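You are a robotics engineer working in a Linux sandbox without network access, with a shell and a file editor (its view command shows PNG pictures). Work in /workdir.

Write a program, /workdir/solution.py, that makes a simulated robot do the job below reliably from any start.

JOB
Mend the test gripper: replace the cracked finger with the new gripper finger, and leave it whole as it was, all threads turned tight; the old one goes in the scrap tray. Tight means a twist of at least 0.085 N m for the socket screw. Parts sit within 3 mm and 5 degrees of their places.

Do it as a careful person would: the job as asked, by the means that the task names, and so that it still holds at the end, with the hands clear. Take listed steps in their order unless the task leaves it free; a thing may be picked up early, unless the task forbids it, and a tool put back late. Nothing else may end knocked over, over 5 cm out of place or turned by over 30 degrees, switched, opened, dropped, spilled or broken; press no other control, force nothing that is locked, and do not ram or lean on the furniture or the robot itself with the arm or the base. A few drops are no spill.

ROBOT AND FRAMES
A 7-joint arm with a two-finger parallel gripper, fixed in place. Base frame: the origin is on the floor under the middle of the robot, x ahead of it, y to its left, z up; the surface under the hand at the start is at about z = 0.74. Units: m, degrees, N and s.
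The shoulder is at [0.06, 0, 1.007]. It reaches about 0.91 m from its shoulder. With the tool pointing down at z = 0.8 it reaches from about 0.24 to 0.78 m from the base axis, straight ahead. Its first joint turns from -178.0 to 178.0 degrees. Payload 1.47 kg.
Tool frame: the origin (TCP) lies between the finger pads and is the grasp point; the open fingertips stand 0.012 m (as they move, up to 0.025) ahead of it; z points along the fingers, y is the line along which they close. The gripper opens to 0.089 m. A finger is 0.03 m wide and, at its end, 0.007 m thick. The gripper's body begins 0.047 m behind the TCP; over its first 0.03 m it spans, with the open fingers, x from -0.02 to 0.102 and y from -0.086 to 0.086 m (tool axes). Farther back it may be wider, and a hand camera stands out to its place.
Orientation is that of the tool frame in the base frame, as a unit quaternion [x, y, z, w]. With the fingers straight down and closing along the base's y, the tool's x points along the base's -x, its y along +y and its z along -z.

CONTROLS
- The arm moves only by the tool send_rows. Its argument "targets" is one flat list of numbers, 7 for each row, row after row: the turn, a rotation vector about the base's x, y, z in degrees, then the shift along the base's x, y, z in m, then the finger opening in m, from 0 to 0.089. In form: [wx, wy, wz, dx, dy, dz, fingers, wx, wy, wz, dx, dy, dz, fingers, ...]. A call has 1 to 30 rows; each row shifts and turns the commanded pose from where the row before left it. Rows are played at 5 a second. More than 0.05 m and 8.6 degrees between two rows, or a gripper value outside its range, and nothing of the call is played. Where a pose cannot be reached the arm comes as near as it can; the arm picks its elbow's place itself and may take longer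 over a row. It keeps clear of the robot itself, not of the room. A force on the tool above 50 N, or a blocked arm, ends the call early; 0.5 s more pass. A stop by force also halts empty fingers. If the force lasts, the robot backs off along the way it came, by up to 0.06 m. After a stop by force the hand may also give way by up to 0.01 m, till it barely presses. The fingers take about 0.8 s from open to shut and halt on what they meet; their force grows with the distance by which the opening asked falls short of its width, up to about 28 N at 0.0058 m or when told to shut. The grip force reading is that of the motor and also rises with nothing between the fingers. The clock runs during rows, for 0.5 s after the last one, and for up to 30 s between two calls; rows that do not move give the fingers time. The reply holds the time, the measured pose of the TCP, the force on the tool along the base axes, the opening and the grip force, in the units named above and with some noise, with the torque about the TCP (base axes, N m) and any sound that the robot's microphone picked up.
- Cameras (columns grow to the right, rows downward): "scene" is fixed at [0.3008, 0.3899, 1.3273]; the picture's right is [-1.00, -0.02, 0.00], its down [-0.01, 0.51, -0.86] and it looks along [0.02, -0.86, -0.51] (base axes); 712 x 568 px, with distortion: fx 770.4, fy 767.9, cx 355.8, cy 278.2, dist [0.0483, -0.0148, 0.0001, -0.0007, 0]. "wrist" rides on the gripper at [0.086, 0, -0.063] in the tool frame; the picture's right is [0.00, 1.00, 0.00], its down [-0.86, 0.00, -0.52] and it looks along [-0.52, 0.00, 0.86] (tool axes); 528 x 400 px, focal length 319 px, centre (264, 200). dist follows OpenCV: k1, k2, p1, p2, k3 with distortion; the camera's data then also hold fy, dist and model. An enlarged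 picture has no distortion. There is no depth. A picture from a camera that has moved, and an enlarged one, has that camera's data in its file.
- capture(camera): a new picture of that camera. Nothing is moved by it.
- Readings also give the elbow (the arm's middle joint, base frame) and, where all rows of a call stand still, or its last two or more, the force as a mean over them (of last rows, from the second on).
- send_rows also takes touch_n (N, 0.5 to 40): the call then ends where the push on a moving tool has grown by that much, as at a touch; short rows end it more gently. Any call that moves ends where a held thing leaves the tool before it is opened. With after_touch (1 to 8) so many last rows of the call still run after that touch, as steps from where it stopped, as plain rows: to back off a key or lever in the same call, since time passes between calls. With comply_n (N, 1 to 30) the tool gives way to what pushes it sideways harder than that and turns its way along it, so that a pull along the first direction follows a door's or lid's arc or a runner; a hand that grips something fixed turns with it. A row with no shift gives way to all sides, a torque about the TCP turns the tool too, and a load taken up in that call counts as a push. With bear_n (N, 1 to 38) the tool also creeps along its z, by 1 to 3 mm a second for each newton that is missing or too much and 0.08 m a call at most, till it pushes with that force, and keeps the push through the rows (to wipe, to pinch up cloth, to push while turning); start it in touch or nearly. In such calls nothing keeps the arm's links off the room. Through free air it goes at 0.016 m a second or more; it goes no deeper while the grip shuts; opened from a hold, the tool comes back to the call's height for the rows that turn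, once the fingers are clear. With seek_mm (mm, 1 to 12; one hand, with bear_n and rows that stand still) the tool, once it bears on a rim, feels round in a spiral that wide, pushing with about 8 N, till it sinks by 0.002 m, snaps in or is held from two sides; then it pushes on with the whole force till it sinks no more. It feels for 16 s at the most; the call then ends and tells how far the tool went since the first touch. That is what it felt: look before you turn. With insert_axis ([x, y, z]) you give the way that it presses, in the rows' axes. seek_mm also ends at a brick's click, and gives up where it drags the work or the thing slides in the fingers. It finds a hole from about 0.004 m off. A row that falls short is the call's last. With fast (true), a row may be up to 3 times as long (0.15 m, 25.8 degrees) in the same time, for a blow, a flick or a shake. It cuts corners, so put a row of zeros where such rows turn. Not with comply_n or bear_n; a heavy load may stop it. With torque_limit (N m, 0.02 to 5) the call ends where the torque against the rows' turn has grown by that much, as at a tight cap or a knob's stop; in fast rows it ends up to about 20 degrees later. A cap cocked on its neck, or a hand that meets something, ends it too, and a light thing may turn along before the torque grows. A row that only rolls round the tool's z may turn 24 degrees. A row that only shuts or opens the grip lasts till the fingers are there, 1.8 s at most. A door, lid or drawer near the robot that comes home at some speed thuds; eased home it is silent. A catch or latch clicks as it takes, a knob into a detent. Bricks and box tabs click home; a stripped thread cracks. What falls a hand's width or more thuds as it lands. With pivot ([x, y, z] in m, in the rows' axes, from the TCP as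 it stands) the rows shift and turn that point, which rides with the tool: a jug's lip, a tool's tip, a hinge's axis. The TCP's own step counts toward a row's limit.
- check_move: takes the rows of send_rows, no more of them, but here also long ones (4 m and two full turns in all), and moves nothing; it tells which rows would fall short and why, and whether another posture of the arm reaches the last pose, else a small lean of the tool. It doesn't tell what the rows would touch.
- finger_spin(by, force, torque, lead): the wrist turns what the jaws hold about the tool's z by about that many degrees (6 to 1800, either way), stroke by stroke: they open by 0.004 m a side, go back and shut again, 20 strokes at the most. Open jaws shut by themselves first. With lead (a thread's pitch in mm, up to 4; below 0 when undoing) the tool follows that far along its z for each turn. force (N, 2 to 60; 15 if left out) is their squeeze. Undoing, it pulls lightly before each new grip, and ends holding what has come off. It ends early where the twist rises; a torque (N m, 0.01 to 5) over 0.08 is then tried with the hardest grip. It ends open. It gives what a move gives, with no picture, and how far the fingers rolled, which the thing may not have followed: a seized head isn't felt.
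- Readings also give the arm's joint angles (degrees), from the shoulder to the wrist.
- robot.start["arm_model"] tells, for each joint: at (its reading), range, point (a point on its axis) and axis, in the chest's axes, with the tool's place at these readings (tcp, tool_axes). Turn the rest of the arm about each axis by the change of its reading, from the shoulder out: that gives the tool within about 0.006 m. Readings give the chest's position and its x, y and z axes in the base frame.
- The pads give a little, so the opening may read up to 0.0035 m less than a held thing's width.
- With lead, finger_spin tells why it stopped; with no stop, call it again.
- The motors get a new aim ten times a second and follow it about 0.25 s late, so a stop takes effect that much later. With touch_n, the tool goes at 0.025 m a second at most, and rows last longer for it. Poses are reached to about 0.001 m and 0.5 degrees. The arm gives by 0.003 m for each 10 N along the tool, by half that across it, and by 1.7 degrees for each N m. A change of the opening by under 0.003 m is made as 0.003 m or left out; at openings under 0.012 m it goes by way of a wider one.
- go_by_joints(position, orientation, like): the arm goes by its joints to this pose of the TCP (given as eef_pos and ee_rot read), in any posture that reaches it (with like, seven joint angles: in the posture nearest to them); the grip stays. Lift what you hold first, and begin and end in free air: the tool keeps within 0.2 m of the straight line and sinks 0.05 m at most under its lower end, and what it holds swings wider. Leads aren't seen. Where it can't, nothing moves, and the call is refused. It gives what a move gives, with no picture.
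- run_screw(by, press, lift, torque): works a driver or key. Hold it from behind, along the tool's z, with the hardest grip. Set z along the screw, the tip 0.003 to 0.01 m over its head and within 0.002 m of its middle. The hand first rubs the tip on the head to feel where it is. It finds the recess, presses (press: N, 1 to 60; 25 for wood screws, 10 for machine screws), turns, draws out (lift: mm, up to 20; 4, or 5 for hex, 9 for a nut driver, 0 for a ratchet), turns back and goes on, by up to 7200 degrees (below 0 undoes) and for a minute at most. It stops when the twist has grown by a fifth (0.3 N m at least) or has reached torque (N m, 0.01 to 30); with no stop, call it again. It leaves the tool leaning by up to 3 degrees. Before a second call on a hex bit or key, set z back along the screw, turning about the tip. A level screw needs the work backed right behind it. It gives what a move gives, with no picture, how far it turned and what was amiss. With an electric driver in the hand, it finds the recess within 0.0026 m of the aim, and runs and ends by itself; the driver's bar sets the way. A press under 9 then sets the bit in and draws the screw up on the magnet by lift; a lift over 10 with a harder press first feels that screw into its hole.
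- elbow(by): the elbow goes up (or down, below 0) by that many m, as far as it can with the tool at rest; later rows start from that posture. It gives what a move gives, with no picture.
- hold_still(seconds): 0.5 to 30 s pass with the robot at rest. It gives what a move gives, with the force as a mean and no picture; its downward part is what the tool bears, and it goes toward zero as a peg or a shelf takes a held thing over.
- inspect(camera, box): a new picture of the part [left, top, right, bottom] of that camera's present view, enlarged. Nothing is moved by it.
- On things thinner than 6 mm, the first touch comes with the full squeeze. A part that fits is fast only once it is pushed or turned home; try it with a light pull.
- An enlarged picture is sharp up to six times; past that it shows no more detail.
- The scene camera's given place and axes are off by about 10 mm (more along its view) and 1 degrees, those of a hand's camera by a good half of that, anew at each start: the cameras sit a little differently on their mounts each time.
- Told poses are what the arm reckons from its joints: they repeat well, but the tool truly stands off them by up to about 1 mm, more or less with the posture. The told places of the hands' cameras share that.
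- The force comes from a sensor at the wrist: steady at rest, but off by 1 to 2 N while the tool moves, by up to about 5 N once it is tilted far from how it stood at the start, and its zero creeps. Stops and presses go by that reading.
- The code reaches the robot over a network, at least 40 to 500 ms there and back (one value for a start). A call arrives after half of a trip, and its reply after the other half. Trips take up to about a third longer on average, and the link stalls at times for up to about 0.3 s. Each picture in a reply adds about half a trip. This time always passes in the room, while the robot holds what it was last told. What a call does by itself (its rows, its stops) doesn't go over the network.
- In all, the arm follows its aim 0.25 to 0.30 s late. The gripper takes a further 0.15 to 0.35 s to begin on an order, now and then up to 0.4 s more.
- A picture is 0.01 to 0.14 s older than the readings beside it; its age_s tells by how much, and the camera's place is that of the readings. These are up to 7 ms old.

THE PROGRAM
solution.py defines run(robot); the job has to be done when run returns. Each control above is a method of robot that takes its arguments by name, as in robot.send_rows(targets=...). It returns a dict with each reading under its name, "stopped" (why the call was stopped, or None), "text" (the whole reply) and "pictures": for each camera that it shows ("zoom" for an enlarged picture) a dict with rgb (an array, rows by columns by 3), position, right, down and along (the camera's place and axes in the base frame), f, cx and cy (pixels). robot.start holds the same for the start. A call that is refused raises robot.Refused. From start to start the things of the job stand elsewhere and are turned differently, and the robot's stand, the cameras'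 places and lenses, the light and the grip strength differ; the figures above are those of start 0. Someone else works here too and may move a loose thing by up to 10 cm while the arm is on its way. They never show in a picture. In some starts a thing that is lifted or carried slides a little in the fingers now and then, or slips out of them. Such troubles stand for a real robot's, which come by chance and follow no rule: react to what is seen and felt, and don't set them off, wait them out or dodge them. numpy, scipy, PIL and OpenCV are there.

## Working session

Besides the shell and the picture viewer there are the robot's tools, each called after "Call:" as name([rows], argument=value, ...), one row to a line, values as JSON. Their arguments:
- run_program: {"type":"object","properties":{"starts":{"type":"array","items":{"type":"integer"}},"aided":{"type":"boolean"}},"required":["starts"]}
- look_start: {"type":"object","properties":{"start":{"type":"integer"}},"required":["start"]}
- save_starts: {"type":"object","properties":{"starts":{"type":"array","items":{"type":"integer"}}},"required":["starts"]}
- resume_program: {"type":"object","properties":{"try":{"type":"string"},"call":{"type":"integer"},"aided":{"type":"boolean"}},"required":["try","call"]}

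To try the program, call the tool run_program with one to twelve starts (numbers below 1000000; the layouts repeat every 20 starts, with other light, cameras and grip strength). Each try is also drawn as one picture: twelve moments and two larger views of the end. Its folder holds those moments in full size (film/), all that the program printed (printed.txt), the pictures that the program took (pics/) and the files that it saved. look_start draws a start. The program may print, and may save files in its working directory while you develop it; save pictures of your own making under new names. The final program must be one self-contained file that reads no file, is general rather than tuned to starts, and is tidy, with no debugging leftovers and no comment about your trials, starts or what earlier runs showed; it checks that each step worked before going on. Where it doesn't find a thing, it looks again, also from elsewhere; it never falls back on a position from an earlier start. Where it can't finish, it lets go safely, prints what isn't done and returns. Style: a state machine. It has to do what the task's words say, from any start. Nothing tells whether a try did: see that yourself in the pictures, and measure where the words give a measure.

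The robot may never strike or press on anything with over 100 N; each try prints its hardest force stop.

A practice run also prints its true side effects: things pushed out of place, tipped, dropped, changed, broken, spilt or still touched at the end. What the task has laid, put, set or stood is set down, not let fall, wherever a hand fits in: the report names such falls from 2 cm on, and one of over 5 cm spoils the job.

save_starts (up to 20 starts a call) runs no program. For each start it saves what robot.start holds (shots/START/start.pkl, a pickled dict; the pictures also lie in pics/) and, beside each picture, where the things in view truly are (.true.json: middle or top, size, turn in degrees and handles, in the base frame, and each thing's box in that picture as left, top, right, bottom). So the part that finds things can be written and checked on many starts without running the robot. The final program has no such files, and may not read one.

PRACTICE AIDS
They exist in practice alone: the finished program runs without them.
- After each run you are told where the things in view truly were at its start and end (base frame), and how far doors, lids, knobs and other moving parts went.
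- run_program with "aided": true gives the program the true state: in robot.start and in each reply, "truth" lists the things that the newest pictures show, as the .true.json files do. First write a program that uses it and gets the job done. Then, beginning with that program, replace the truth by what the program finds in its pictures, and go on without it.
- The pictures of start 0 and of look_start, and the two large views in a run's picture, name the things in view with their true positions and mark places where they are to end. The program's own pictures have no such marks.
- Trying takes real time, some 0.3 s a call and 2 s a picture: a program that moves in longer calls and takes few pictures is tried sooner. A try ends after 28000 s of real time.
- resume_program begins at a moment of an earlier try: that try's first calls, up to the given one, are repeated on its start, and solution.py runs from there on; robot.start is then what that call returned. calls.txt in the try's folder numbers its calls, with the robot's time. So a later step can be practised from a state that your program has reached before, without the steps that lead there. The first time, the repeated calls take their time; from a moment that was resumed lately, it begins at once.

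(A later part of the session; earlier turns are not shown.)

```bash
cd /workdir; cat src/j_job.py
```

```text
# ---------------------------------------------------------------- the job

# Where the lettering is in the tool frame, and the tool's heading (from straight out) and pitch.
CALIBRATION_VIEWS = (((0.04, 0, 0.12), 0, 10), ((0.04, 0.06, 0.12), 0, 10), ((0.04, -0.06, 0.12), 0, 10),
                     ((0, 0, 0.11), 85, 25), ((0, 0, 0.10), 85, 0), ((0, 0, 0.05), 0, 0),
                     ((0, 0, 0.09), -85, 0), ((0.04, 0.02, 0.11), -85, 25))
FINGER_SLIDES = list(product((-0.003, 0, 0.003), (0, 0.004, 0.008), (0, -6, 6)))
SHORT = 0.0025      # the new finger is set down this far from the channel's end stop


class Job(Workplace):
    """The state machine. Each state is a method that returns the next one; plan picks it from how things stand."""

    def run(self):
        state, troubles = self.find_gripper, Counter()
        for _ in range(400):
            name = state.__name__
            try:
                state = state()
                if name != "plan":
                    troubles[name] = self.misses = 0
            except (Trouble, self.robot.Refused, ValueError) as trouble:
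                print(f"{name}: {trouble}")
                if isinstance(trouble, Dropped):
                    self.note_drop()
                troubles[name] += 4 if isinstance(trouble, Bumped) else 1
                self.misses += 1
                state = None if troubles[name] > 9 else self.plan if self.old.pose else state
            if state is None:
                break
        self.clear_hand()
        print("\n".join(f"not done: {what}" for what in self.left_to_do()) or "done")

    def note_drop(self):
        thing = self.held
        thing.lose(self.held_pose().p)
        if thing.fall is SCREW_FALL:
            thing.place = "slipped"
        self.held = self.arm.held_width = None

    def plan(self):
        if self.held and self.misses % 5 == 4:
            return self.put_down
        if self.held is self.key:
            if self.arm.held_width == HANDLE_WIDTH and self.misses < 2 and self.screws_that_are("seated", "started"):
                return self.undo if self.screws_that_are("seated") else self.tighten
            return self.stow_key
        if self.held:
            return {self.old: self.scrap_old, self.new: self.fit_new}.get(self.held, self.insert_screw)
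        if self.first_that_is("slipped"):
            return self.empty_hand
        if abs(self.arm.upper_arm) > 45:
            return self.unwind
        if self.first_that_is("unknown"):
            return self.check_thing
        if self.first_that_is("astray"):
            return self.fetch_new if self.first_that_is("astray") is self.new else self.fetch_stray
        if self.new.place == "bench" and not self.handy(self.fitting(FINGER_WIDTH + PLAY, self.new), self.new.pose):
            return self.turn_new
        if self.screws_that_are("seated", "started"):
            return self.take_key
        if self.screws_that_are("free"):
            return self.take_screw
        if self.old.place == "channel":
            return self.take_old
        return self.take_new if self.new.place == "bench" else self.finish

    def first_that_is(self, place):
        return first(self.things, lambda thing: thing.place == place)

    def left_to_do(self):
        goals = [(self.old, "tray", "is not in the scrap tray"), (self.new, "channel", "is not fitted"),
                 *((screw, "tight", "is not tight in the new finger") for screw in self.screws.values()),
                 (self.key, "block", "is not back in its block")]
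        return [f"{thing.name} {words}" for thing, place, words in goals if thing.place != place]

    def unwind(self):
        high = Pose(self.frame(-0.03, -0.03, 0.25), tool_down(self.frame.yaw))
        self.spread(OPEN)
        self.arm.shift(max(0.0, high.p[2] - self.arm.pose.p[2]) * UP + (high.p - self.arm.pose.p) * [0.4, 0.4, 0])
        self.arm.unwind(high)
        return self.plan

    # ---- getting to know the bench

    def find_gripper(self):
        scene = View(self.robot.capture(camera="scene")["pictures"]["scene"])
        rough, score = search([scene], GRIPPER_MARKS, [0.3, 0], 0.8, 0.012)
        if score < 0.35:
            self.arm.unwind(Pose(turn(UP, 25) @ self.arm.pose.p, tool_down(self.arm.bearing(self.arm.pose.p) + 25)))
            raise Trouble("the test gripper is not to be seen")
        self.arm.unwind(Pose(rough(-0.05, 0, 0.34), tool_down(rough.yaw)))
        self.arm.move(Pose(rough(-0.05, 0, 0.31), tool_down(rough.yaw, 28)))
        self.gripper.pose, score = search([self.look()], GRIPPER_MARKS, rough.p, 0.15, 0.006)
        if score < 0.45:
            raise Trouble("the test gripper is not where it seemed")
        self.leaflet.pose = self.frame
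        return self.calibrate

    def calibrate(self):
        """Works out how the hand's camera sits, from views of the lettering on the test gripper."""
        lettering, views = Pose(self.frame(0.052, 0.034, 0.052), self.frame.R), []
        for ahead, yaw, pitch in CALIBRATION_VIEWS:
            self.travel(holding(lettering.p, ahead, self.arm.bearing(lettering.p) + yaw, pitch))
            views.append(self.look())
        self.eye.error, lettering, misfit = fit_mount(views, lettering)
        self.gripper.pose = Pose.flat(lettering(-0.052, -0.034, 0) * [1, 1, 0] + BENCH * UP, self.frame.yaw)
        if misfit > 0.0008:
            raise Trouble("the views of the lettering do not agree")
        return self.survey

    def survey(self):
        self.earlier = views = self.overview()
        plate, share = self.fit_flat(views, self.gripper.shape, self.frame, 0.005)
        if share < 0.4:
            raise Trouble("the test gripper's plate cannot be made out")
        self.gripper.pose = Pose(self.frame.p, plate.R)
        for thing in (self.tray, self.block, self.new):
            self.find(thing, views)
        self.see_leaflet(views)
        hops = box((-0.003, 0, 0.003), (-0.003, 0, 0.003), [0])
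        from_each_side = np.mean([[self.fit_screw(x, [view], hops, 2, 0.002).p for x in HOLES]
                                  for view in self.screw_views()], axis=1)
        middle = from_each_side.mean(0)
        self.eye.error[3:] += (middle - from_each_side[-1]) @ self.eye.pose.R
        self.gripper.pose = Pose([*middle[:2], BENCH], self.frame.R)
        self.old.pose = self.seat
        for x, screw in self.screws.items():
            screw.pose = self.screw_seat(x)
        return self.plan

    def screw_seat(self, x):
        return Pose(self.frame(x, 0, SEAT - SCREW_LENGTH - BENCH), self.frame.R)

    def screw_views(self):
        """Close views of the screws in the test gripper, from either side."""
        middle, views = self.frame(0, 0, SEAT - BENCH), []
        for side in self.arm.sides():
            self.travel(holding(middle, (0, 0, 0.13), self.frame.yaw + 90 * side))
            views.append(self.look(middle, 0.06))
        return views

    def fit_screw(self, x, views, hops, axes, reach):
        """Fits a screw's head along the first two or all three axes, starting from some places near its seat."""
        places = [lambda d, hop=hop: self.screw_seat(x).shifted(hop + d @ np.eye(axes, 3)) for hop in hops]
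        pose, share = fit_best(views, screw_shape()[:1], places, axes, reach)
        if share < 0.5:
            if self.old.pose:
                self.screws[x].lose()
            raise Trouble(f"{self.screws[x].name} cannot be made out")
        return pose

    def measure_screws(self):
        """Finds where the screws in the test gripper are; gives how far each stands above its seat."""
        views, present = self.screw_views(), self.screws_that_are("seated", "free", "started", "tight")
        for x in present:
            self.screws[x].pose = self.fit_screw(x, views, box([0], [0], np.linspace(0, FREE, 5)), 3, 0.0012)
        return {x: self.screws[x].pose.p[2] - self.screw_seat(x).p[2] for x in present}

    # ---- the key

    def tipped(self, pose, hold, fits):
        """An upright pose of the key, tipped towards the robot by as little as lets a hold reach it, or None."""
        axis = turn(UP, self.arm.bearing(pose.p) - 90)[:, 0]
        poses = (Pose(pose.p, turn(axis, tilt) @ pose.R) for tilt in range(0, 13, 2))
        return first(poses, lambda pose: fits(pose * hold.inverse()))

    def stow_pose(self, hold):
        """An upright pose of the key in its block that a hold reaches, or None.

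        Held by the handle, the key goes in as it stood; held by the shaft, as nearly so as the arm allows.
        """
        def swing(pose):
            return abs(wrap((pose * hold.inverse()).yaw - self.arm.bearing(rest.p)) + self.arm.wrist)

        def possible(pose):
            return (all(self.tipped(pose.shifted(z * UP), hold, fits) for z in (0.002, 0.016, 0.037, 0.045))
                    and first(handle_grips(pose, 0), lambda grip: fits(grip, grip.shifted(0.04 * UP))))

        fits, rest = self.fitting(HANDLE_WIDTH + PLAY, self.key), self.key_at_rest()
        skews = [0] if abs(hold.R[1, 1]) > 0.7 else sorted(range(90, -91, -15), key=abs)
        poses = [pose for skew in skews
                 for pose in sorted((Pose.flat(rest.p, rest.yaw + skew + flip) for flip in (0, 180)), key=swing)]
        return first(poses, possible)

    def take_key(self):
        def grip():
            fits, grips = self.fitting(HANDLE_WIDTH + PLAY, self.key), handle_grips(self.key.pose, self.frame.yaw)
            return sure(first(grips, lambda pose: fits(pose, pose.shifted(0.05 * UP))))

        if self.screws_that_are("started") or any(screw.fumbles for screw in self.screws.values()):
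            self.measure_screws()
        self.spread(OPEN)
        self.travel(grip().shifted(0.05 * UP))
        self.confirm(self.block, (0, 0, BLOCK_TOP), 0.15)
        self.see_standing_key(self.key_at_rest().p, BLOCK_TOP - KEY_REST)
        self.take(self.key, grip(), HANDLE_WIDTH)
        self.arm.shift(self.key.pose.R[:, 2] * 0.036, step=0.01)
        return self.plan

    def undo(self):
        return self.drive(UNDO, Driver.undo, "seated", "free")

    def tighten(self):
        return self.drive(DO_UP, Driver.do_up, "started", "tight")

    def drive(self, sense, run_through, before, after):
        driver = Driver(self, self.screws[self.screws_that_are(before)[0]], sense)
        driver.enter()
        if run_through(driver):
            driver.screw.place = after
        self.see_key_lean()
        self.arm.shift(0.015 * UP, step=0.005)
        return self.plan

    def stow_key(self):
        def over(height):
            return sure(self.tipped(rest.shifted(height * UP), self.hold, fits))

        depth, by_handle = BLOCK_TOP - KEY_REST, self.arm.held_width == HANDLE_WIDTH
        rest, fits = sure(self.stow_pose(self.hold)), self.fitting(HANDLE_WIDTH + PLAY, self.key)
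        if by_handle:
            self.travel(self.tool_for(over(0.045).shifted(-0.016 * self.block.pose.R[:, 0])))
            self.confirm(self.block, (0, 0, BLOCK_TOP), 0.15)
            self.see_held_key()
            rest = Pose(self.key_at_rest().p, rest.R)
        mouth = over(depth + HOVER).shifted(-HOVER * UP)
        self.travel(self.tool_for(mouth.shifted(HOVER * UP)))
        if not self.sink(mouth, 0.007, 7 if by_handle else 19):
            self.arm.shift(0.012 * UP)
            if not by_handle:
                self.put_down()
            raise Trouble("the key did not go into its block")
        aside = (self.held_pose().p - mouth.p) * [1, 1, 0]
        self.arm.move(*(self.tool_for(over(z).shifted(aside)) for z in (0.016, 0.002)), step=0.003, touch=5)
        self.release(rest)
        return self.plan

    # ---- the screws

    def take_screw(self):
        self.glance()
        for x, rise in self.measure_screws().items():
            if rise < FREE * 0.3:
                self.screws[x].place = "seated"
                raise Trouble(f"{self.screws[x].name} is still in its thread")
        x = self.screws_that_are("free")[0]
        screw = self.screws[x]
        self.take(screw, screw_grip(self.seat, x).shifted((screw.pose.p - self.seat(x, 0, 0)) * [1, 1, 0]), HEAD_WIDTH)
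        self.lift(0.016, "seated")
        return self.plan

    def hole_of(self, screw):
        return first(self.screws, lambda x: self.screws[x] is screw)

    def mouth_for(self, screw, hold):
        """The pose in which a screw enters its hole in the new finger from a hold, or None."""
        upright = hold.R[2, 2] < -0.999
        fits = self.fitting(HEAD_WIDTH, screw, *[self.new] * int(upright), room=ROOM / 2)
        ahead = self.new.pose.yaw - hold.inverse().yaw
        poses = [Pose.flat(self.new.pose(self.hole_of(screw), 0, TANG), ahead + skew)
                 for skew in ((0, 180) if upright else sorted(range(-180, 180, 15), key=abs))]
        return first(poses, lambda pose: fits(*(pose.shifted(z * UP) * hold.inverse() for z in (-0.007, 0.03))))

    def insert_screw(self):
        screw, upright = self.held, self.hold.R[2, 2] < -0.999
        mouth = sure(self.mouth_for(screw, self.hold))
        aside = [self.tool_for(mouth.shifted(self.new.pose.R @ [-0.005, y, z]))
                 for z, y in product((0.024, 0.04), (-0.025, 0.025))]
        self.travel(first(aside, self.fitting(HEAD_WIDTH)) or aside[-1])
        self.confirm(self.new, (-0.02, 0, TANG), 0.13)
        self.see_held_screw(0.001 if upright and not self.misses else 0.008)
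        mouth = sure(self.mouth_for(screw, self.hold))
        self.travel(self.tool_for(mouth.shifted((HOVER + 0.011) * UP)))
        if not self.sink(mouth, TANG, 7 if upright else 13):
            self.arm.shift(0.012 * UP)
            raise Trouble(f"{screw.name} did not go into the new finger")
        self.confirm(self.new, (-0.02, 0, TANG), 0.13, measure=False)
        self.release(mouth.shifted(-TANG * UP))
        return self.plan

    def see_held_screw(self, play):
        """Measures the held screw. One camera cannot tell an offset from a slide; beyond `play` it is a slide."""
        view = self.eye.look(self.held_pose().p, 0.04)
        offsets = [(x, 0, 0) for x in (0, -0.003, 0.003, -0.006, 0.006) if abs(x) < play + 0.003]
        seen = self.fit_held([view], self.slid(offsets), (0.05, 20), 0.003)
        eye = self.arm.pose.local(view.pose.p)
        share = (np.clip(seen.p[0], self.hold.p[0] - play, self.hold.p[0] + play) - eye[0]) / (seen.p - eye)[0]
        self.hold = Pose((eye + share * (seen.p - eye)) * [1, 0, 1], self.hold.R)

    # ---- the fingers

    def take_old(self):
        self.glance()
        self.take(self.old, finger_grip(self.seat), FINGER_WIDTH)
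        self.lift(0.015)
        return self.plan

    def tray_pose(self, hold):
        """A pose of the cracked finger in the tray that a hold reaches, or None."""
        fits = self.fitting(FINGER_WIDTH + SNUG, self.old)
        yaw = self.frame.yaw + wrap(self.tray.pose.yaw - self.frame.yaw, 180)
        poses = [self.old.lying(self.tray.pose(0, 0, 0.003), yaw + flip, roll)
                 for roll, flip in product((0, 90, 180, 270), (0, 180))]
        poses.sort(key=lambda pose: abs(wrap((pose * hold.inverse()).yaw - self.frame.yaw)))
        return first(poses, lambda pose: abs((pose * hold.inverse()).R[2, 1]) < 0.3
                     and fits(*(pose.shifted(z * UP) * hold.inverse() for z in (0, 0.05))))

    def scrap_old(self):
        self.travel(self.tool_for(sure(self.tray_pose(self.hold)).shifted(0.045 * UP)))
        self.confirm(self.tray, (0, 0, 0.02), 0.25)
        self.lay(sure(self.tray_pose(self.hold)))
        return self.plan

    @staticmethod
    def handy(fits, finger):
        """Whether the new finger, lying so, can be given its screws, by a leaning hand too, and be picked up."""
        grips = [finger_grip(finger), finger_grip(finger).shifted(0.06 * UP), *(screw_grip(finger, x) for x in HOLES)]
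        leaning = ([holding(finger(x, 0, 0.023), (-0.011, 0, 0.021), finger.yaw + skew, -17) for x in HOLES]
                   for skew in (0, -30, 30, -60, 60))
        return standing(finger, 5) and fits(*grips) and any(fits(*poses) for poses in leaning)

    def turn_new(self):
        """Lays the new finger where it is handy."""
        grip, _, _ = sure(next(self.access(self.new)(finger_grips(self.new.pose)), None))
        self.travel(grip.shifted(0.05 * UP))
        self.confirm(self.new, (-0.03, 0, TANG), 0.17)
        fits = self.fitting(FINGER_WIDTH + PLAY, self.new)
        self.lay_anew(self.new, finger_grips(self.new.pose), partial(self.handy, fits))
        return self.plan

    def take_new(self):
        self.glance()
        self.travel(finger_grip(self.new.pose).shifted(0.06 * UP))
        self.confirm(self.new, (-0.03, 0, TANG), 0.17)
        self.take(self.new, finger_grip(self.new.pose), FINGER_WIDTH)
        self.lift(0.015)
        return self.plan

    def fit_new(self):
        self.new.shape = finger_shape("blue", HOLES, hang=FREE)
        self.travel(self.tool_for(Pose(self.seat(-0.01, -0.05, 0.02), self.seat.R)))
        views = [self.eye.look(), self.eye.look(self.held_pose().p, 0.09)]
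        hold = self.fit_held(views, self.slid(FINGER_SLIDES), (0.05, 0.05), 0.003)
        if np.abs(hold(self.new.corners) - self.hold(self.new.corners)).max() > 0.0025:
            self.hold = Pose(hold.p * [1, 0, 1], hold.R)
        above = Pose(self.seat(-SHORT, 0, FREE + HOVER), self.seat.R)
        self.travel(self.tool_for(above))
        self.settle(above)
        self.press_home()
        return self.plan

    def press_home(self):
        """Lowers the held new finger short of the end stop, works it into its channel, slides it home and lets go."""
        self.arm.shift(-(FREE + HOVER + 0.006) * UP, step=0.003, touch=3)
        for push, sways in ((6, np.repeat([1, -1, -1, 1, 1, -1], 3)), (11, [0] * 6), (2, [0] * 8)):
            self.arm.press(push, np.outer(sways, 0.0006 * self.seat.R[:, 1]))
        if self.held_pose().p[2] > self.seat.p[2] + 0.012:
            self.arm.shift(0.01 * UP)
            raise Trouble("the new finger did not go into its channel")
        self.arm.shift(0.008 * self.seat.R[:, 0], step=0.001, touch=7)
        self.new.shape = finger_shape("blue", self.screws_that_are("new finger"))
        self.release(self.seat)

    # ---- checking what has been set down, and fetching what has fallen

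    def check_thing(self):
        """Finds a thing that has left the hand, and names its place."""
        thing = self.first_that_is("unknown")
        self.locate(thing)
        name_place = {self.key: self.key_place, self.old: self.old_place, self.new: self.new_place}
        thing.place = name_place.get(thing, self.screw_place)(thing)
        return self.plan

    def key_place(self, key):
        rest = self.key_at_rest()
        skew = wrap(key.pose.yaw - rest.yaw, 180)
        if standing(key.pose, 15) and np.linalg.norm(key.pose.p - rest.p) < 0.015 and abs(skew) < 20:
            key.pose = Pose.flat(rest.p, rest.yaw + skew)
            return "block"
        return "astray"

    def old_place(self, old):
        corners = self.tray.pose.local(old.pose(old.corners))
        return "tray" if np.all(np.abs(corners[:, :2]) < (0.078, 0.053)) and corners[:, 2].mean() < 0.025 else "astray"

    def new_place(self, new):
        """A finger that has been handled may have lost its screws, so those are checked next."""
        new.shape = finger_shape("blue")
        for x in self.screws_that_are("new finger"):
            self.screws[x].pose = new.pose * Pose.flat([x, 0, 0], 0)
            self.screws[x].lose()
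        off_seat = new.pose(new.corners) - self.seat(new.corners)
        if np.abs(off_seat).max() < 0.0025 and off_seat[:, 2].max() < 0.0015:
            new.pose = self.seat
            return "channel"
        if standing(new.pose, 4) and new.pose.p[2] < BENCH + 0.0025:
            new.pose = Pose.flat([*new.pose.p[:2], BENCH], new.pose.yaw)
            return "bench"
        return "astray"

    def screw_place(self, screw):
        def inside(finger):
            head = finger.pose.local(screw.pose(0, 0, SCREW_LENGTH - HEAD / 2))
            upright = finger.pose.R[:, 2] @ screw.pose.R[:, 2] > 0.9
            return upright and np.hypot(head[0] - x, head[1]) < 0.006 and head[2] < TANG + SCREW_LENGTH - HEAD - 0.001

        x = self.hole_of(screw)
        if self.old.place == "channel" and inside(self.old):
            return "free"
        if not inside(self.new):
            return "astray"
        if self.new.place == "channel":
            return "started"
        screw.pose, self.new.shape = None, finger_shape("blue", self.screws_that_are("new finger") + [x])
        return "new finger"

    def empty_hand(self):
        """A screw that has slipped may still lie on top of the shut pads, so they open close over a free spot."""
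        screw = self.first_that_is("slipped")
        way_up, fits = self.way_up(screw), self.fitting(HEAD_WIDTH + SNUG, screw)
        spots = self.free_spots(screw, way_up)
        spots.sort(key=lambda spot: not way_up(screw.lying(*spot[:2], -spot[2])))
        tools = (holding(point, (0, 0, FINGERTIP), yaw + side) for point, yaw, _ in spots for side in (90, -90))
        tool = sure(first(tools, fits))
        self.travel(tool.shifted(0.015 * UP))
        self.arm.shift(-0.02 * UP, step=0.003, touch=3)
        self.arm.shift(0.002 * UP)
        self.arm.open(HEAD_WIDTH + 0.003)
        self.robot.hold_still(seconds=1.0)
        self.arm.open(HEAD_WIDTH + SNUG)
        self.arm.shift(0.03 * UP)
        screw.lose(tool.p)
        return self.plan

    def way_up(self, thing):
        """Gives a function that finds for a stray thing's pose a grip from which it can go on to its place, or None."""
        grips, goal = {self.old: (finger_grips, self.tray_pose), self.key: (raising_key_grips, self.stow_pose)}.get(
            thing, (raising_screw_grips, partial(self.mouth_for, thing)))
        access = self.access(thing)
        return lambda pose: first(access(grips(pose)), lambda grip: goal(grip[0].inverse() * pose))

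    def fetch_new(self):
        """Presses the new finger home if it is nearly in its channel, else lays it on the bench the right way up."""
        new, fits = self.new, self.fitting(FINGER_WIDTH + PLAY, self.new)
        askew = np.linalg.norm(turn_between(new.pose.R, self.seat.R))
        if np.linalg.norm(new.pose.p - self.seat.p) < 0.007 and askew < 15:
            self.take(new, finger_grip(self.seat).shifted(0.003 * UP), FINGER_WIDTH)
            lifted = self.arm.aim.shifted(0.004 * UP)
            self.arm.move(lifted, lifted.shifted(-(SHORT + 0.001) * self.seat.R[:, 0]))
            self.press_home()
        elif standing(new.pose, 135):
            self.lay_anew(new, finger_grips(new.pose), partial(self.handy, fits))
        else:
            self.lay_anew(new, finger_grips(new.pose), lambda rest: standing(rest, 135) and fits(finger_grip(rest)))
        return self.plan

    def fetch_stray(self):
        """Picks up a thing that lies astray. If no grip on it is of use, it is first laid so that there is one."""
        thing = self.first_that_is("astray")
        if thing is self.key:
            self.face(self.block.pose(0, 0, BLOCK_TOP), self.arm.sides()[0])
            self.confirm(self.block, (0, 0, BLOCK_TOP), 0.15)
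            if abs(thing.pose.R[2, 0]) > 0.85:
                return self.tip_key_over
        if thing is not self.old and not standing(thing.pose, 45):
            thing.pose = levelled(thing.pose)
        way_up = self.way_up(thing)
        grip = way_up(thing.pose) if thing.fumbles < 2 else None
        if grip:
            self.take(thing, *grip)
            self.lift(0.015)
        else:
            thing.pose = thing.pose if thing is self.old else levelled(thing.pose)
            grips = {self.old: finger_grips, self.key: moving_key_grips}.get(thing, moving_screw_grips)
            self.lay_anew(thing, grips(thing.pose), way_up)
        return self.plan

    def lay_anew(self, thing, candidates, good):
        """Moves a thing to a free spot where it lies `good`. Each fumble passes over some of the grips.

        If no grip gets at it, it is pushed into the open, or else the new finger is taken out of its way.
        """
        def beside_it(finger):
            return np.linalg.norm(finger(FINGER_FALL.middle) - thing.pose(thing.fall.middle)) < 0.1

        grips, spots = list(self.access(thing, EASY_WAYS + TIGHT_WAYS)(candidates)), self.free_spots(thing, good)
        skip = 3 * thing.fumbles % max(1, len(grips))
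        for grip in grips[skip:] + grips[:skip]:
            poses = self.laying(thing, grip[0].inverse() * thing.pose, grip[1], spots)
            if poses:
                self.take(thing, *grip)
                self.lift(0.015)
                return self.lay(*poses)
        strokes = list(islice(self.strokes(thing, candidates), 8))
        if strokes or thing is self.new or self.new.place != "bench" or not beside_it(self.new.pose):
            self.push(thing, strokes)
            raise Trouble(f"{thing.name} had to be pushed into the open")
        fits = self.fitting(FINGER_WIDTH + PLAY, self.new)
        self.lay_anew(self.new, finger_grips(self.new.pose),
                      lambda rest: not beside_it(rest) and self.handy(fits, rest))

    def strokes(self, thing, grips):
        """Strokes (start, way) of the shut fingertips that push a thing to where one of some grips gets at it."""
        def leads_out(way):
            return (all(skyline.headroom(corners + share * way) > -0.002 for share in shares[2:])
                    and self.on_bench(corners + 2 * way)
                    and any(access([(pose.shifted(0.7 * way), width) for pose, width in grips])))

        corners = np.maximum(thing.pose(thing.corners), [-np.inf, -np.inf, BENCH])
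        skyline, access = Skyline(self.others(thing), 0), self.access(thing)
        top = corners[corners[:, 2] > corners[:, 2].max() - 0.0015].mean(0)
        fits, shares = self.fitting(SHUT, thing, room=ROOM / 2), np.linspace(0, 1, 9)
        ways = [length * turn(UP, yaw)[:, 0] for length, yaw in product((0.03, 0.06), range(0, 360, 15))]
        heights = [z for z in BENCH + np.array([0.002, 0.007, 0.016]) if z < top[2] - 0.0015]
        for z, way in product(heights, filter(leads_out, ways)):
            back = (((top - corners) @ unit(way)).max() + 0.01) * unit(way)
            way = back + way - 0.012 * unit(way)
            tools = (holding([*(top - back)[:2], z], (x, 0, FINGERTIP), heading(way) + side)
                     for x, side in product((0, -0.012, 0.012, -0.015, 0.015), (90, -90)))
            start = first(tools, lambda tool: fits(*(tool.shifted(share * way) for share in shares)))
            if start:
                yield start, way

    def tip_key_over(self):
        """Lays a key flat that stands on an end of its handle, if possible towards the middle of the bench."""
        key, fits = self.key.pose, self.fitting(SHUT, self.key)
        top = key(0.016 * np.sign(key.R[2, 0]), 0, KEY_LENGTH)
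        ways = sorted((side * 0.036 * unit(key.R[:, 1] * [1, 1, 0]) for side in (1, -1)),
                      key=lambda way: np.linalg.norm(top + way - self.frame(-0.12, -0.1, 0)))
        strokes = [(holding(top - way / 2, (0, 0, FINGERTIP), heading(way) + side, pitch), way)
                   for way, pitch, side in product(ways, ANY_PITCH, (90, -90))]
        self.push(self.key, [(start, way) for start, way in strokes if fits(start, start.shifted(way))])
        return self.plan

    def push(self, thing, strokes):
        """Makes one of some strokes (start, way) with the shut fingertips. Each fumble passes over some of them."""
        if not strokes:
            raise Trouble(f"the hand cannot get at {thing.name}")
        start, way = strokes[3 * thing.fumbles % len(strokes)]
        thing.fumbles += 1
        self.spread(SHUT)
        self.travel(start.shifted(0.025 * UP))
        self.arm.settle(start.shifted(0.02 * UP))
        self.arm.move(start, step=0.003, touch=3)
        self.arm.shift(way, step=0.003, touch=8)
        self.arm.shift(0.025 * UP)
        thing.lose(start.p + way)

    def put_down(self):
        """Lays the held thing on a free spot, from where it can be taken in a new hold."""
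        if self.held.fall is SCREW_FALL:
            self.hold = levelled(self.hold, up=[1, 0, 0])
        self.lay(*sure(self.laying(self.held, self.hold, self.arm.held_width, self.free_spots(self.held))))
        return self.plan

    # ---- the end

    def finish(self):
        for x, rise in self.measure_screws().items():
            if rise > 0.0012:
                self.screws[x].place = "started"
                raise Trouble(f"{self.screws[x].name} is not down on its seat")

    def clear_hand(self):
        """Sets down whatever the hand still holds, and raises it."""
        try:
            if self.held:
                self.put_down()
            self.arm.shift(0.03 * UP)
            if self.frame:
                self.travel(Pose(self.frame(-0.08, 0, 0.28), tool_down(self.frame.yaw)))
        except (Trouble, self.robot.Refused) as trouble:
            print(f"clear_hand: {trouble}")
            if self.held and not isinstance(trouble, Dropped):
                self.arm.shift(-0.2 * UP, step=0.005, touch=3)
                self.release(self.held_pose())


def run(robot):
    Job(robot).run()
```

```bash
cd /workdir; ls runs/043_start143 runs/043_start143/pics; cat runs/043_start143/notes.txt | head -40; cat runs/043_start143/calls.txt | tail -15
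```

```text
runs/043_start143:
calls.txt
film
film.png
log.jsonl
meta.pkl
notes.txt
pics
printed.txt
solution.py

runs/043_start143/pics:
306_zoom.json
306_zoom.png
308_wrist.json
308_wrist.png
310_wrist.json
310_wrist.png
312_wrist.json
312_wrist.png
314_zoom.json
314_zoom.png
317_zoom.json
317_zoom.png
[4 t445]   search red 0.9
[4 t445]    find the scrap tray [-20.6, 202.8, 0.0] y-0.2 q[np.float64(0.96)]
[4 t445]   search cream 0.84
[4 t445]    find the key's block [21.8, -175.3, 0.0] y-79.2 q[np.float64(0.96), np.float64(0.93)]
[4 t445]   search blue 0.82
[4 t445]    find the new finger [-150.0, -85.8, 0.0] y71.7 q[np.float64(0.93), np.float64(0.91)]
[4 t445] CHECK_THING
[9 t455]    locate the cracked finger mid [-33.7, 36.9, 32.3] up [0.05, 1.0, -0.02] y5.7 q0.90
[9 t455]    old_place astray
[9 t455] FETCH_STRAY
[9 t455] !! Trouble the hand cannot get at the cracked finger q0.90 s0.82
[9 t455] FETCH_STRAY
[9 t455] !! Trouble the hand cannot get at the cracked finger q0.90 s0.82
[9 t455] FETCH_STRAY
[9 t455] !! Trouble the hand cannot get at the cracked finger q0.90 s0.82
[9 t455] FETCH_STRAY
[9 t455] !! Trouble the hand cannot get at the cracked finger q0.90 s0.82
[9 t455] FETCH_STRAY
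[9 t455] !! Trouble the hand cannot get at the cracked finger q0.90 s0.82
[9 t455] FETCH_STRAY
[9 t455] !! Trouble the hand cannot get at the cracked finger q0.90 s0.82
[9 t455] FETCH_STRAY
[9 t455] !! Trouble the hand cannot get at the cracked finger q0.90 s0.82
[9 t455] FETCH_STRAY
[9 t455] !! Trouble the hand cannot get at the cracked finger q0.90 s0.82
[9 t455] FETCH_STRAY
[9 t455] !! Trouble the hand cannot get at the cracked finger q0.90 s0.82
[9 t455] FETCH_STRAY
[9 t455] !! Trouble the hand cannot get at the cracked finger q0.90 s0.82
[9 t455] CLEAR_HAND
262 437.1 s send_rows
263 437.1 s inspect
264 438.3 s hold_still
265 438.4 s capture
266 441.9 s send_rows
267 441.9 s capture
268 444.8 s send_rows
269 444.9 s capture
270 449.4 s send_rows
271 449.5 s inspect
272 454.0 s send_rows
273 455.1 s elbow
274 455.2 s inspect
275 481.2 s send_rows
276 483.9 s send_rows
```

View /workdir/runs/043_start143/pics/317_zoom.png

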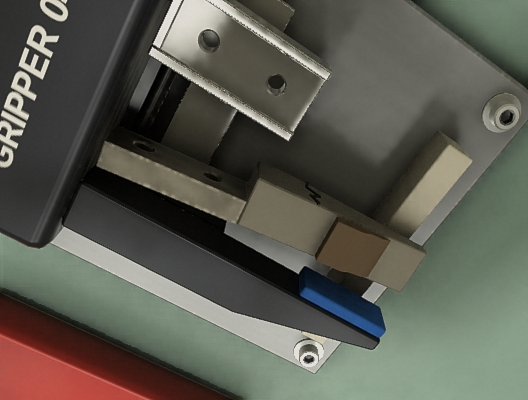

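```bash
cd /workdir; cat src/e_shapes.py; cat dev/cov.py; cat dev/dry.py | head -60
```

```text
# ---------------------------------------------------------------- the things' shapes

def key_shape():
    """The T-handled key: origin at its tip, z up the shaft, x along the handle."""
    shaft = np.r_[prism(0.0028, (0.0006, KEY_LENGTH), 6, start=30), prism(0.0023, [0], 6, start=30)]
    neck = np.r_[prism(0.007, [KEY_LENGTH - 0.008], 12), prism(0.0045, [KEY_LENGTH - 0.021], 12)]
    handle = rounded_box((HANDLE_LENGTH / 2, HANDLE_WIDTH / 2, HANDLE_HEIGHT / 2), 0.004, KEY_LENGTH)
    return [Part("red", handle), Part("dark", shaft), Part(None, neck)]


def screw_shape(x=0.0, z=0.0):
    """A screw, head and shank: its tip stands at (x, 0, z)."""
    top = z + SCREW_LENGTH
    shank = np.r_[prism(SHANK_WIDTH / 2, (z + 0.0006, top - HEAD), at=(x, 0)), prism(0.0024, [z], at=(x, 0))]
    head = np.r_[prism(HEAD_WIDTH / 2, (top - HEAD + 0.0005, top - 0.0006), at=(x, 0)),
                 prism(HEAD_WIDTH / 2 - 0.0005, (top - HEAD, top), at=(x, 0))]
    return [Part("dark", head), Part("steel", shank)]


def finger_shape(pad_look, screws=(), hang=0.0):
    """A gripper finger: origin on its foot between the holes, x towards the tang's end, the pad on the +y side."""
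    plan = [(-0.027, -0.0098), (-0.040, -0.0098), (-0.0993, 0.0045), (-0.0993, 0.0098), (-0.027, 0.0098)]
    parts = [Part(None, box((-0.027, 0.025), (-0.01, 0.01), (0, TANG))),
             Part(None, [(x, y, z) for x, y in plan for z in (0, 0.02)]),
             Part("steel", box((-0.027, 0.0248), (-0.0098, 0.0098), [TANG])),
             Part("steel", box([0.025], (-0.0098, 0.0098), (0.0003, TANG))),
             Part("steel", [(x, y, 0.02) for x, y in plan]),
             Part(pad_look, box((-0.098, -0.060), (0.0098, 0.0148), (0.001, 0.019)))]
    for x in HOLES:
        parts += screw_shape(x, -hang) if x in screws else [Part("steel", prism(0.0034, [TANG], at=(x, 0)))]
    return parts


def block_shape():
    """The key's block: origin on the bench under its middle, x towards the key's hole."""
    holes = [Part("dark", prism(0.0035, [BLOCK_TOP], at=(x, 0))) for x in (KEY_HOLE, -0.010, -0.036)]
    return holes + [Part(look, box((-0.052, 0.052), (-0.024, 0.024), z))
                    for look, z in (("red", (0, BLOCK_TOP)), ("steel", [BLOCK_TOP]))]


def tray_shape():
    corners = [prism(radius, [z], 12, at=(x, y)) for radius, z in ((0.005, 0), (0.007, 0.027))
               for x in (-0.067, 0.067) for y in (-0.042, 0.042)]
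    return [Part("red", np.concatenate(corners))]


def tray_bulk():
    """The tray's floor and its four walls."""
    walls = [box(side * np.array([0.070, 0.074]), (-0.049, 0.049), (0, 0.027)) for side in (1, -1)]
    walls += [box((-0.074, 0.074), side * np.array([0.045, 0.049]), (0, 0.027)) for side in (1, -1)]
    return [Part(None, corners) for corners in walls + [box((-0.074, 0.074), (-0.049, 0.049), (0, 0.003))]]


def gripper_shape():
    """The test gripper without the finger: origin on the bench between the screws, x towards its black body."""
    solids = [box((-0.106, 0.134), (-0.046, 0.114), (0, 0.005)),
              box((0.030, 0.075), (-0.021, 0.089), (0, 0.052)),
              box((0.075, 0.125), (-0.002, 0.070), (0, 0.067)),
              box((-0.100, 0.030), (0.056, 0.080), (0.028, 0.048)),
              box((-0.025, 0.030), (-0.013, 0.013), (0, 0.028)),
              box((-0.003, 0.030), (-0.022, 0.092), (0, 0.014)),
              box((-0.091, -0.079), (-0.014, 0.082), (0, 0.028))]
    solids += [prism(0.005, (0, 0.014), 8, at) for at in product((-0.096, 0.124), (-0.036, 0.104))]
    return [Part("steel", box((-0.106, 0.134), (-0.046, 0.114), [0.006]))] + [Part(None, corners) for corners in solids]


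def leaflet_shape(fronts):
    """The room left to the leaflet, in the test gripper's frame: strips that each lean back from a front on."""
    return [Part(None, box((front + 0.03 * i, 0.45), (y - 0.03, y + 0.03), (0, 0.06 + 0.065 * i)))
            for y, front in zip(np.linspace(-0.27, 0.27, LEAFLET_STRIPS), fronts) for i in range(4)]


def hand_shape(gap):
    """The robot's hand in the tool frame, as boxes: three for each finger, then the body and the camera."""
    tip, boxes = np.interp(gap, [0.035, 0.05, 0.07, OPEN], [FINGERTIP, 0.0235, 0.019, 0.012]), []
    for side in (-1, 1):
        boxes += [box((-0.0155, 0.0155), side * (gap / 2 + np.array([0, 0.007])), (tip - 0.045, tip)),
                  box((-0.013, 0.013), side * (gap / 2 + np.array([0.005, 0.016])), (tip - 0.06, tip - 0.012)),
                  box((-0.016, 0.016), side * np.array([gap / 2, max(0.06, gap / 2 + 0.042)]), (-0.07, tip - 0.05))]
    return boxes + [box((-0.026, 0.026), (-0.052, 0.052), (-0.14, -0.047)),
                    box((0.03, 0.104), (-0.02, 0.02), (-0.1, -0.047)),
                    box((-0.06, 0.04), (-0.045, 0.045), (-0.14, -0.085))]


def ringed(colour, half, gap, z):
    """Marks for a rectangle of one colour with none of it round about."""
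    (x, y), near, far = half, gap, gap + 0.01
    sides = [((-x - far, -x - near), (-y, y)), ((x + near, x + far), (-y, y)),
             ((-x, x), (-y - far, -y - near)), ((-x, x), (y + near, y + far))]
    return [(colour, 3, (-x, x), (-y, y), z)] + [(colour, -0.5, xs, ys, z) for xs, ys in sides]


GRIPPER_MARKS = [("bench", -2, (-0.104, 0.132), (-0.044, 0.112), 0.006),
                 ("bench", 0.7, (-0.135, -0.112), (-0.044, 0.112), 0.0),
                 ("bench", 0.7, (-0.104, 0.132), (0.120, 0.145), 0.0),
                 ("bench", 0.7, (-0.104, 0.132), (-0.075, -0.052), 0.0),
                 ("dark", 1.5, (0.032, 0.073), (-0.019, 0.087), 0.052),
                 ("dark", 1, (-0.060, 0.030), (0.061, 0.077), 0.048),
                 ("dark", -0.5, (0.089, 0.103), (0.0, 0.068), 0.066),
                 ("blue", 0.5, (-0.097, -0.062), (0.054, 0.060), 0.048),
                 ("red", 1, (-0.090, 0.048), (0.160, 0.248), 0.015)]
FINGER_MARKS = [("blue", 2, (-0.097, -0.061), (0.010, 0.015), 0.018),
                ("bench", -1, (-0.026, 0.024), (-0.008, 0.008), 0.010),
                ("bench", -1, (-0.065, -0.028), (-0.004, 0.008), 0.020),
                ("bench", 0.5, (-0.100, 0.025), (-0.026, -0.014), 0.010),
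                ("bench", 0.5, (-0.055, 0.025), (0.014, 0.026), 0.010),
                ("bench", 0.3, (0.029, 0.040), (-0.010, 0.010), 0.010)]
BLOCK_MARKS = ringed("cream", (0.050, 0.022), 0.008, BLOCK_TOP)
STOWED_KEY_MARKS = [("red", 1.5, (KEY_HOLE - 0.006, KEY_HOLE + 0.006), (-0.024, 0.024), KEY_REST + KEY_LENGTH)]
TRAY_MARKS = ringed("red", (0.072, 0.047), 0.008, 0.028)


def turns(yaws, tilts, rolls):
    return [turn(UP, yaw) @ turn([0, 1, 0], tilt) @ turn([1, 0, 0], roll)
            for yaw, tilt, roll in product(yaws, tilts, rolls)]


# How a fallen thing is searched for: the colour and half size of the patch that it makes, the point of it that is
# in the middle of that patch, the orientations that it may have there, and how wide a view it needs.
# And how it is laid anew: pairs of its roll when let go and at rest, and the free margin that it needs.
Fall = namedtuple("Fall", "colour half middle turns span layings margin")
KEY_FALL = Fall("red", (0.024, 0.007), (0, 0, KEY_LENGTH),
                turns([0], (0, -20, 20, -45, 45), range(0, 360, 12)) + turns(range(0, 360, 12), [73], [0]), 0.24,
                [(side * roll, side * 90) for roll in (90, 115, 140, 65, 50) for side in (1, -1)], 0.01)
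SCREW_FALL = Fall("changed", (0.0035, 0.0035), (0, 0, 0.017), turns(range(0, 360, 20), [0], (0, 50, 82, 180)), 0.06,
                  [(side * roll, side * 82) for roll in (82, 105, 130, 60) for side in (1, -1)], 0.022)
FINGER_FALL = Fall("changed", (0.055, 0.008), (-0.035, 0, 0.009), turns((0, 180), (0, -14, 14), (0, 90, 180, 270)), 0.2,
                   [(0, 0), (43, 0), (-43, 0), (90, 90), (-90, -90), (133, 90), (-133, -90), (180, 180)], 0.01)
# grip coverage only: cov.py kind count layouts...
src=open('/workdir/dev/dry.py').read().rsplit('for n in',1)[0]; exec(src)
import io,contextlib,os
from multiprocessing import Pool
kind,count=sys.argv[1],int(sys.argv[2]); FRONT,REAR=HOLES
def body(thing):
    if kind=='screw': return thing.corners
    out=[]
    for q in thing.shape:
        if q.walls is not None:
            c=cloud([q.corners]); c=np.r_[c[(c@q.walls[:,:3].T+q.walls[:,3]).max(1)<1e-4],q.corners]; out.append(c)
    return np.concatenate(out)
def settle(sk,pts,p,yaw,roll):
    com={'screw':[0,0,0.0125]}.get(kind,[-0.04,0,0.009]); best=None
    for d in (range(-21,22,3) if kind!='screw' else [0]):
        R=turn(UP,yaw)@turn([0,1,0],d)@turn([1,0,0],roll); P=Pose(p-R@com,R); P=P.shifted(-sk.headroom(P(pts))*UP)
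        if best is None or P(com)[2]<best(com)[2]: best=P
    return best,best(com)[2]-BENCH
def one(n):
    rnd=np.random.default_rng(n); out=[]
    with contextlib.redirect_stdout(io.StringIO()): j,bot=dry(n,{'screw':'take_screw','old':'take_old','new':'take_new'}[kind])
    thing={'screw':j.screws[FRONT],'old':j.old,'new':j.new}[kind]; pts=body(thing)
    sk=Skyline(j.others(thing),0); near=Skyline(j.others(thing),0.005); access=j.access(thing,EASY_WAYS+TIGHT_WAYS); way_up=j.way_up(thing)
    for i in range(count):
        goal={'old':j.tray.pose.p}.get(kind,j.new.pose.p)
        while True:
            p=j.frame.p+rnd.uniform(0,1)*(goal-j.frame.p)+rnd.normal(0,0.015 if kind=='old' else 0.04,3)*[1,1,0]-(0.037*j.frame.R[:,0] if kind=='old' else 0)
            roll={'screw':[82]}.get(kind,[0,90,-90,180]); pose,h=settle(sk,pts,p,j.frame.yaw+rnd.normal(0,20) if kind=='old' else rnd.uniform(-180,180),rnd.choice(roll))
            if kind=='screw' and (near.headroom(pose(thing.corners))>-0.003 or not(h<0.0052 or 0.009<h<0.0105 and not j.beside(pose(thing.corners)).any())): continue
            if h<0.045: break
        t0=time.time(); thing.pose=pose=levelled(pose) if kind=='screw' else pose
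        grips=(moving_screw_grips if kind=='screw' else finger_grips)(pose)
        g=next(access(grips),None); res='grip%.0f/%.0f'%(g[1]*1000,g[2]*1000) if g else 'none'
        if kind=='old' and g and way_up(pose): res+=' direct'
        if not g and next(j.strokes(thing,grips),None): res='push'
        if res=='none' and kind=='screw' and np.linalg.norm(j.new.pose(FINGER_FALL.middle)-pose(thing.fall.middle))<0.1 and Skyline([j.new],0.008).headroom(pose(thing.corners))<-0.003: res='by new'
        out.append((res,f"{n} {np.round(j.frame.local(pose((thing.corners.min(0)+thing.corners.max(0))/2))*1000).astype(int).tolist()} y{wrap(heading(pose.R[:,2 if kind=='screw' else 0])-j.frame.yaw):.0f} up{np.round(pose.R[2],1).tolist()} {res} {time.time()-t0:.0f}s",time.time()-t0))
    return out
with Pool(2) as pool: R=sum(pool.map(one,list(map(int,sys.argv[3:])),1),[])
print(kind,Counter(r[0] for r in R),'tmax %.0f'%max(r[2] for r in R))
for r in [r for r in R if r[0]=='none'][:int(os.environ.get('N',14))]: print(r[1])
# kinematic dry run: vision and touch are stubbed; checks the flow, reach and clearances for all layouts
exec(open('/workdir/dev/off.py').read())
import traceback
def truth(s):
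    T={}
    for f in glob.glob(f'/workdir/shots/{s}/pics/*.true.json'):
        for t in json.load(open(f))['things']: T.setdefault(t['name'],[]).append(t)
    return T
KEYS={1:None,4:(0.1476,-0.1394,-89.7),6:(0.05,-0.16,-80),9:(0.1,-0.17,-90),10:(0.05,-0.16,-90),12:(0.05,-0.16,-90),16:(0.084,-0.163,-94),19:(0.1,-0.16,-90)}
LEAF={1:(.296,-.054,12),15:(.325,.079,-8),17:(.302,.01,5),19:(.322,.015,4),2:(.327,.04,0),6:(.245,.017,-1),4:(.341,.083,1),5:(.262,-.061,2),9:(.257,-.067,-14),3:(.273,.101,3),7:(.277,.124,-8),8:(.303,-.034,0),10:(.239,-.063,-11),12:(.296,.074,15),14:(.277,.084,0),0:(.247,.119,4),11:(.26,0,0),13:(.26,0,0),16:(.26,0,0),18:(.26,0,0)}
class Bot:
    class Refused(Exception): pass
    def __init__(s,n):
        s.start=pickle.load(open(f'/workdir/shots/{n}/start.pkl','rb')); s.P=Pose(s.start['eef_pos'],Rotation.from_quat(s.start['ee_rot']).as_matrix()); s.gap=0.089; s.t=0; s.bad=[]; s.free=True; s.tq=0
    def reply(s,stop=None):
        q=s.job.arm.posture(s.P) if not s.free else None
        w=q[6] if q is not None else wrap(s.job.arm.bearing(s.P.p)-s.P.yaw)
        return {'eef_pos':s.P.p,'ee_rot':Rotation.from_matrix(s.P.R).as_quat(),'ft_force':[0,0,0],'wrist_torque':[0,0,s.tq],'finger_gap':s.gap,'joint angles':[0]*6+[w],'stopped':stop,'elbow':np.array([0.06,0,1.3]),'text':''}
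    def go_by_joints(s,position,orientation,like): s.P=Pose(position,Rotation.from_quat(orientation).as_matrix()); s.free=False; return s.reply()
    def elbow(s,by): return s.reply()
    def capture(s,camera): return {'pictures':s.start['pictures']}
    def send_rows(s,targets,pivot=None,**k):
        rows=np.reshape(targets,(-1,7)); assert 1<=len(rows)<=30; s.t+=len(rows)*0.2+1.1; j=s.job; stop=None; s.tq=0
        piv=s.P.p+pivot if pivot else None
        for r in rows:
            roll=np.linalg.norm(np.cross(r[:3],s.P.R[:,2]))<0.1 and not r[3:6].any()
            assert np.linalg.norm(r[:3])<=(24.01 if roll else 8.6) and np.linalg.norm(r[3:6])<=0.05,r
            R=Rotation.from_rotvec(r[:3],degrees=True).as_matrix(); s.P=Pose((s.P.p if piv is None else piv+R@(s.P.p-piv))+r[3:6],R@s.P.R)
            if not s.free and not roll:
                q=j.arm.posture(s.P)
                if q is None or q[5]<5 or abs(q[6])>176: s.bad.append((s.tag,np.round(j.frame.local(s.P.p),3).tolist() if j.frame else 0,None if q is None else np.round(q[4:]).tolist(),'yaw',round(wrap(s.P.yaw-j.arm.bearing(s.P.p))),'z',np.round(s.P.R[:,2]@turn(UP,j.arm.bearing(s.P.p)),2).tolist(),'r',round(np.hypot(*(s.P.p-j.arm.shoulder)[:2]),3),'w',round(np.linalg.norm(s.P(0,0,-WRIST_BACK)-j.arm.shoulder),3),len(s.bad)))
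        s.gap=rows[-1,6] or s.width
        if 'bear_n' in k and pivot: s.P=s.P.shifted(UP*(s.drv.top[2]-SOCKET-j.held_pose().p[2]+j.arm.pose.p[2]-s.P.p[2]))
        if k.get('torque_limit')==0.12 and not pivot and s.drv.turned>1700: stop='asked'; s.tq=0.25
        return s.reply(stop)
def dry(n,upto=None):
    T=truth(n); F=true_fixture(T); bot=Bot(n); j=bot.job=Job(bot); j.gripper.pose=j.leaflet.pose=F
    t=T['gripper finger'][0]; P=Pose.flat([*t['centre'][:2],BENCH],t['yaw']+90); NF=Pose(P(0.037,-0.003,0),P.R)
    if 'hex key' in T: k=T['hex key'][0]; B=Pose.flat([*k['centre'][:2],BENCH],k['yaw']); B=Pose(B(-KEY_HOLE,0,0),B.R)
    else: B=F*Pose.flat([*KEYS[n][:2],0],KEYS[n][2])
    G=globals()
    def search(views,marks,around,*a):
        m=marks[0][0]
        if marks is GRIPPER_MARKS: return F,1
        if m=='red' and len(views)==1: return Pose.flat(around,j.key.pose.yaw),1
        return {'blue':NF,'cream':B,'red':F*Pose.flat([-0.021,0.204,0],0)}[m],1
    G['search']=search
    def fit(views,parts,place,count,*a):
        return place(np.zeros(count)),1
    G['fit_shape']=fit; G['fit_best']=lambda v,p,pl,*a:fit(v,p,pl[len(pl)//2] if len(pl)!=27 else pl[10],*a); G['fit_mount']=lambda v,g:(np.zeros(6),g,0)
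    j.fit_screw=lambda x,*a: j.screw_seat(x).shifted(FREE*(j.screws[x].place in('free','started'))*UP)
    class V: pass
    def look(at=None,width=None): v=V(); v.screens=[]; v.pose=j.eye.pose; return v
    j.eye.look=look
    grasp=j.grasp
    def g(thing,width):
        bot.width=width; grasp(thing,width)
    j.grasp=g
    def leaf(views):
        c,y=LEAF[n][:2],LEAF[n][2]; L=Pose.flat([*c,0],y); pts=L(np.array([[-0.0965,v,0] for v in np.arange(-0.21,0.211,0.005)]))
```

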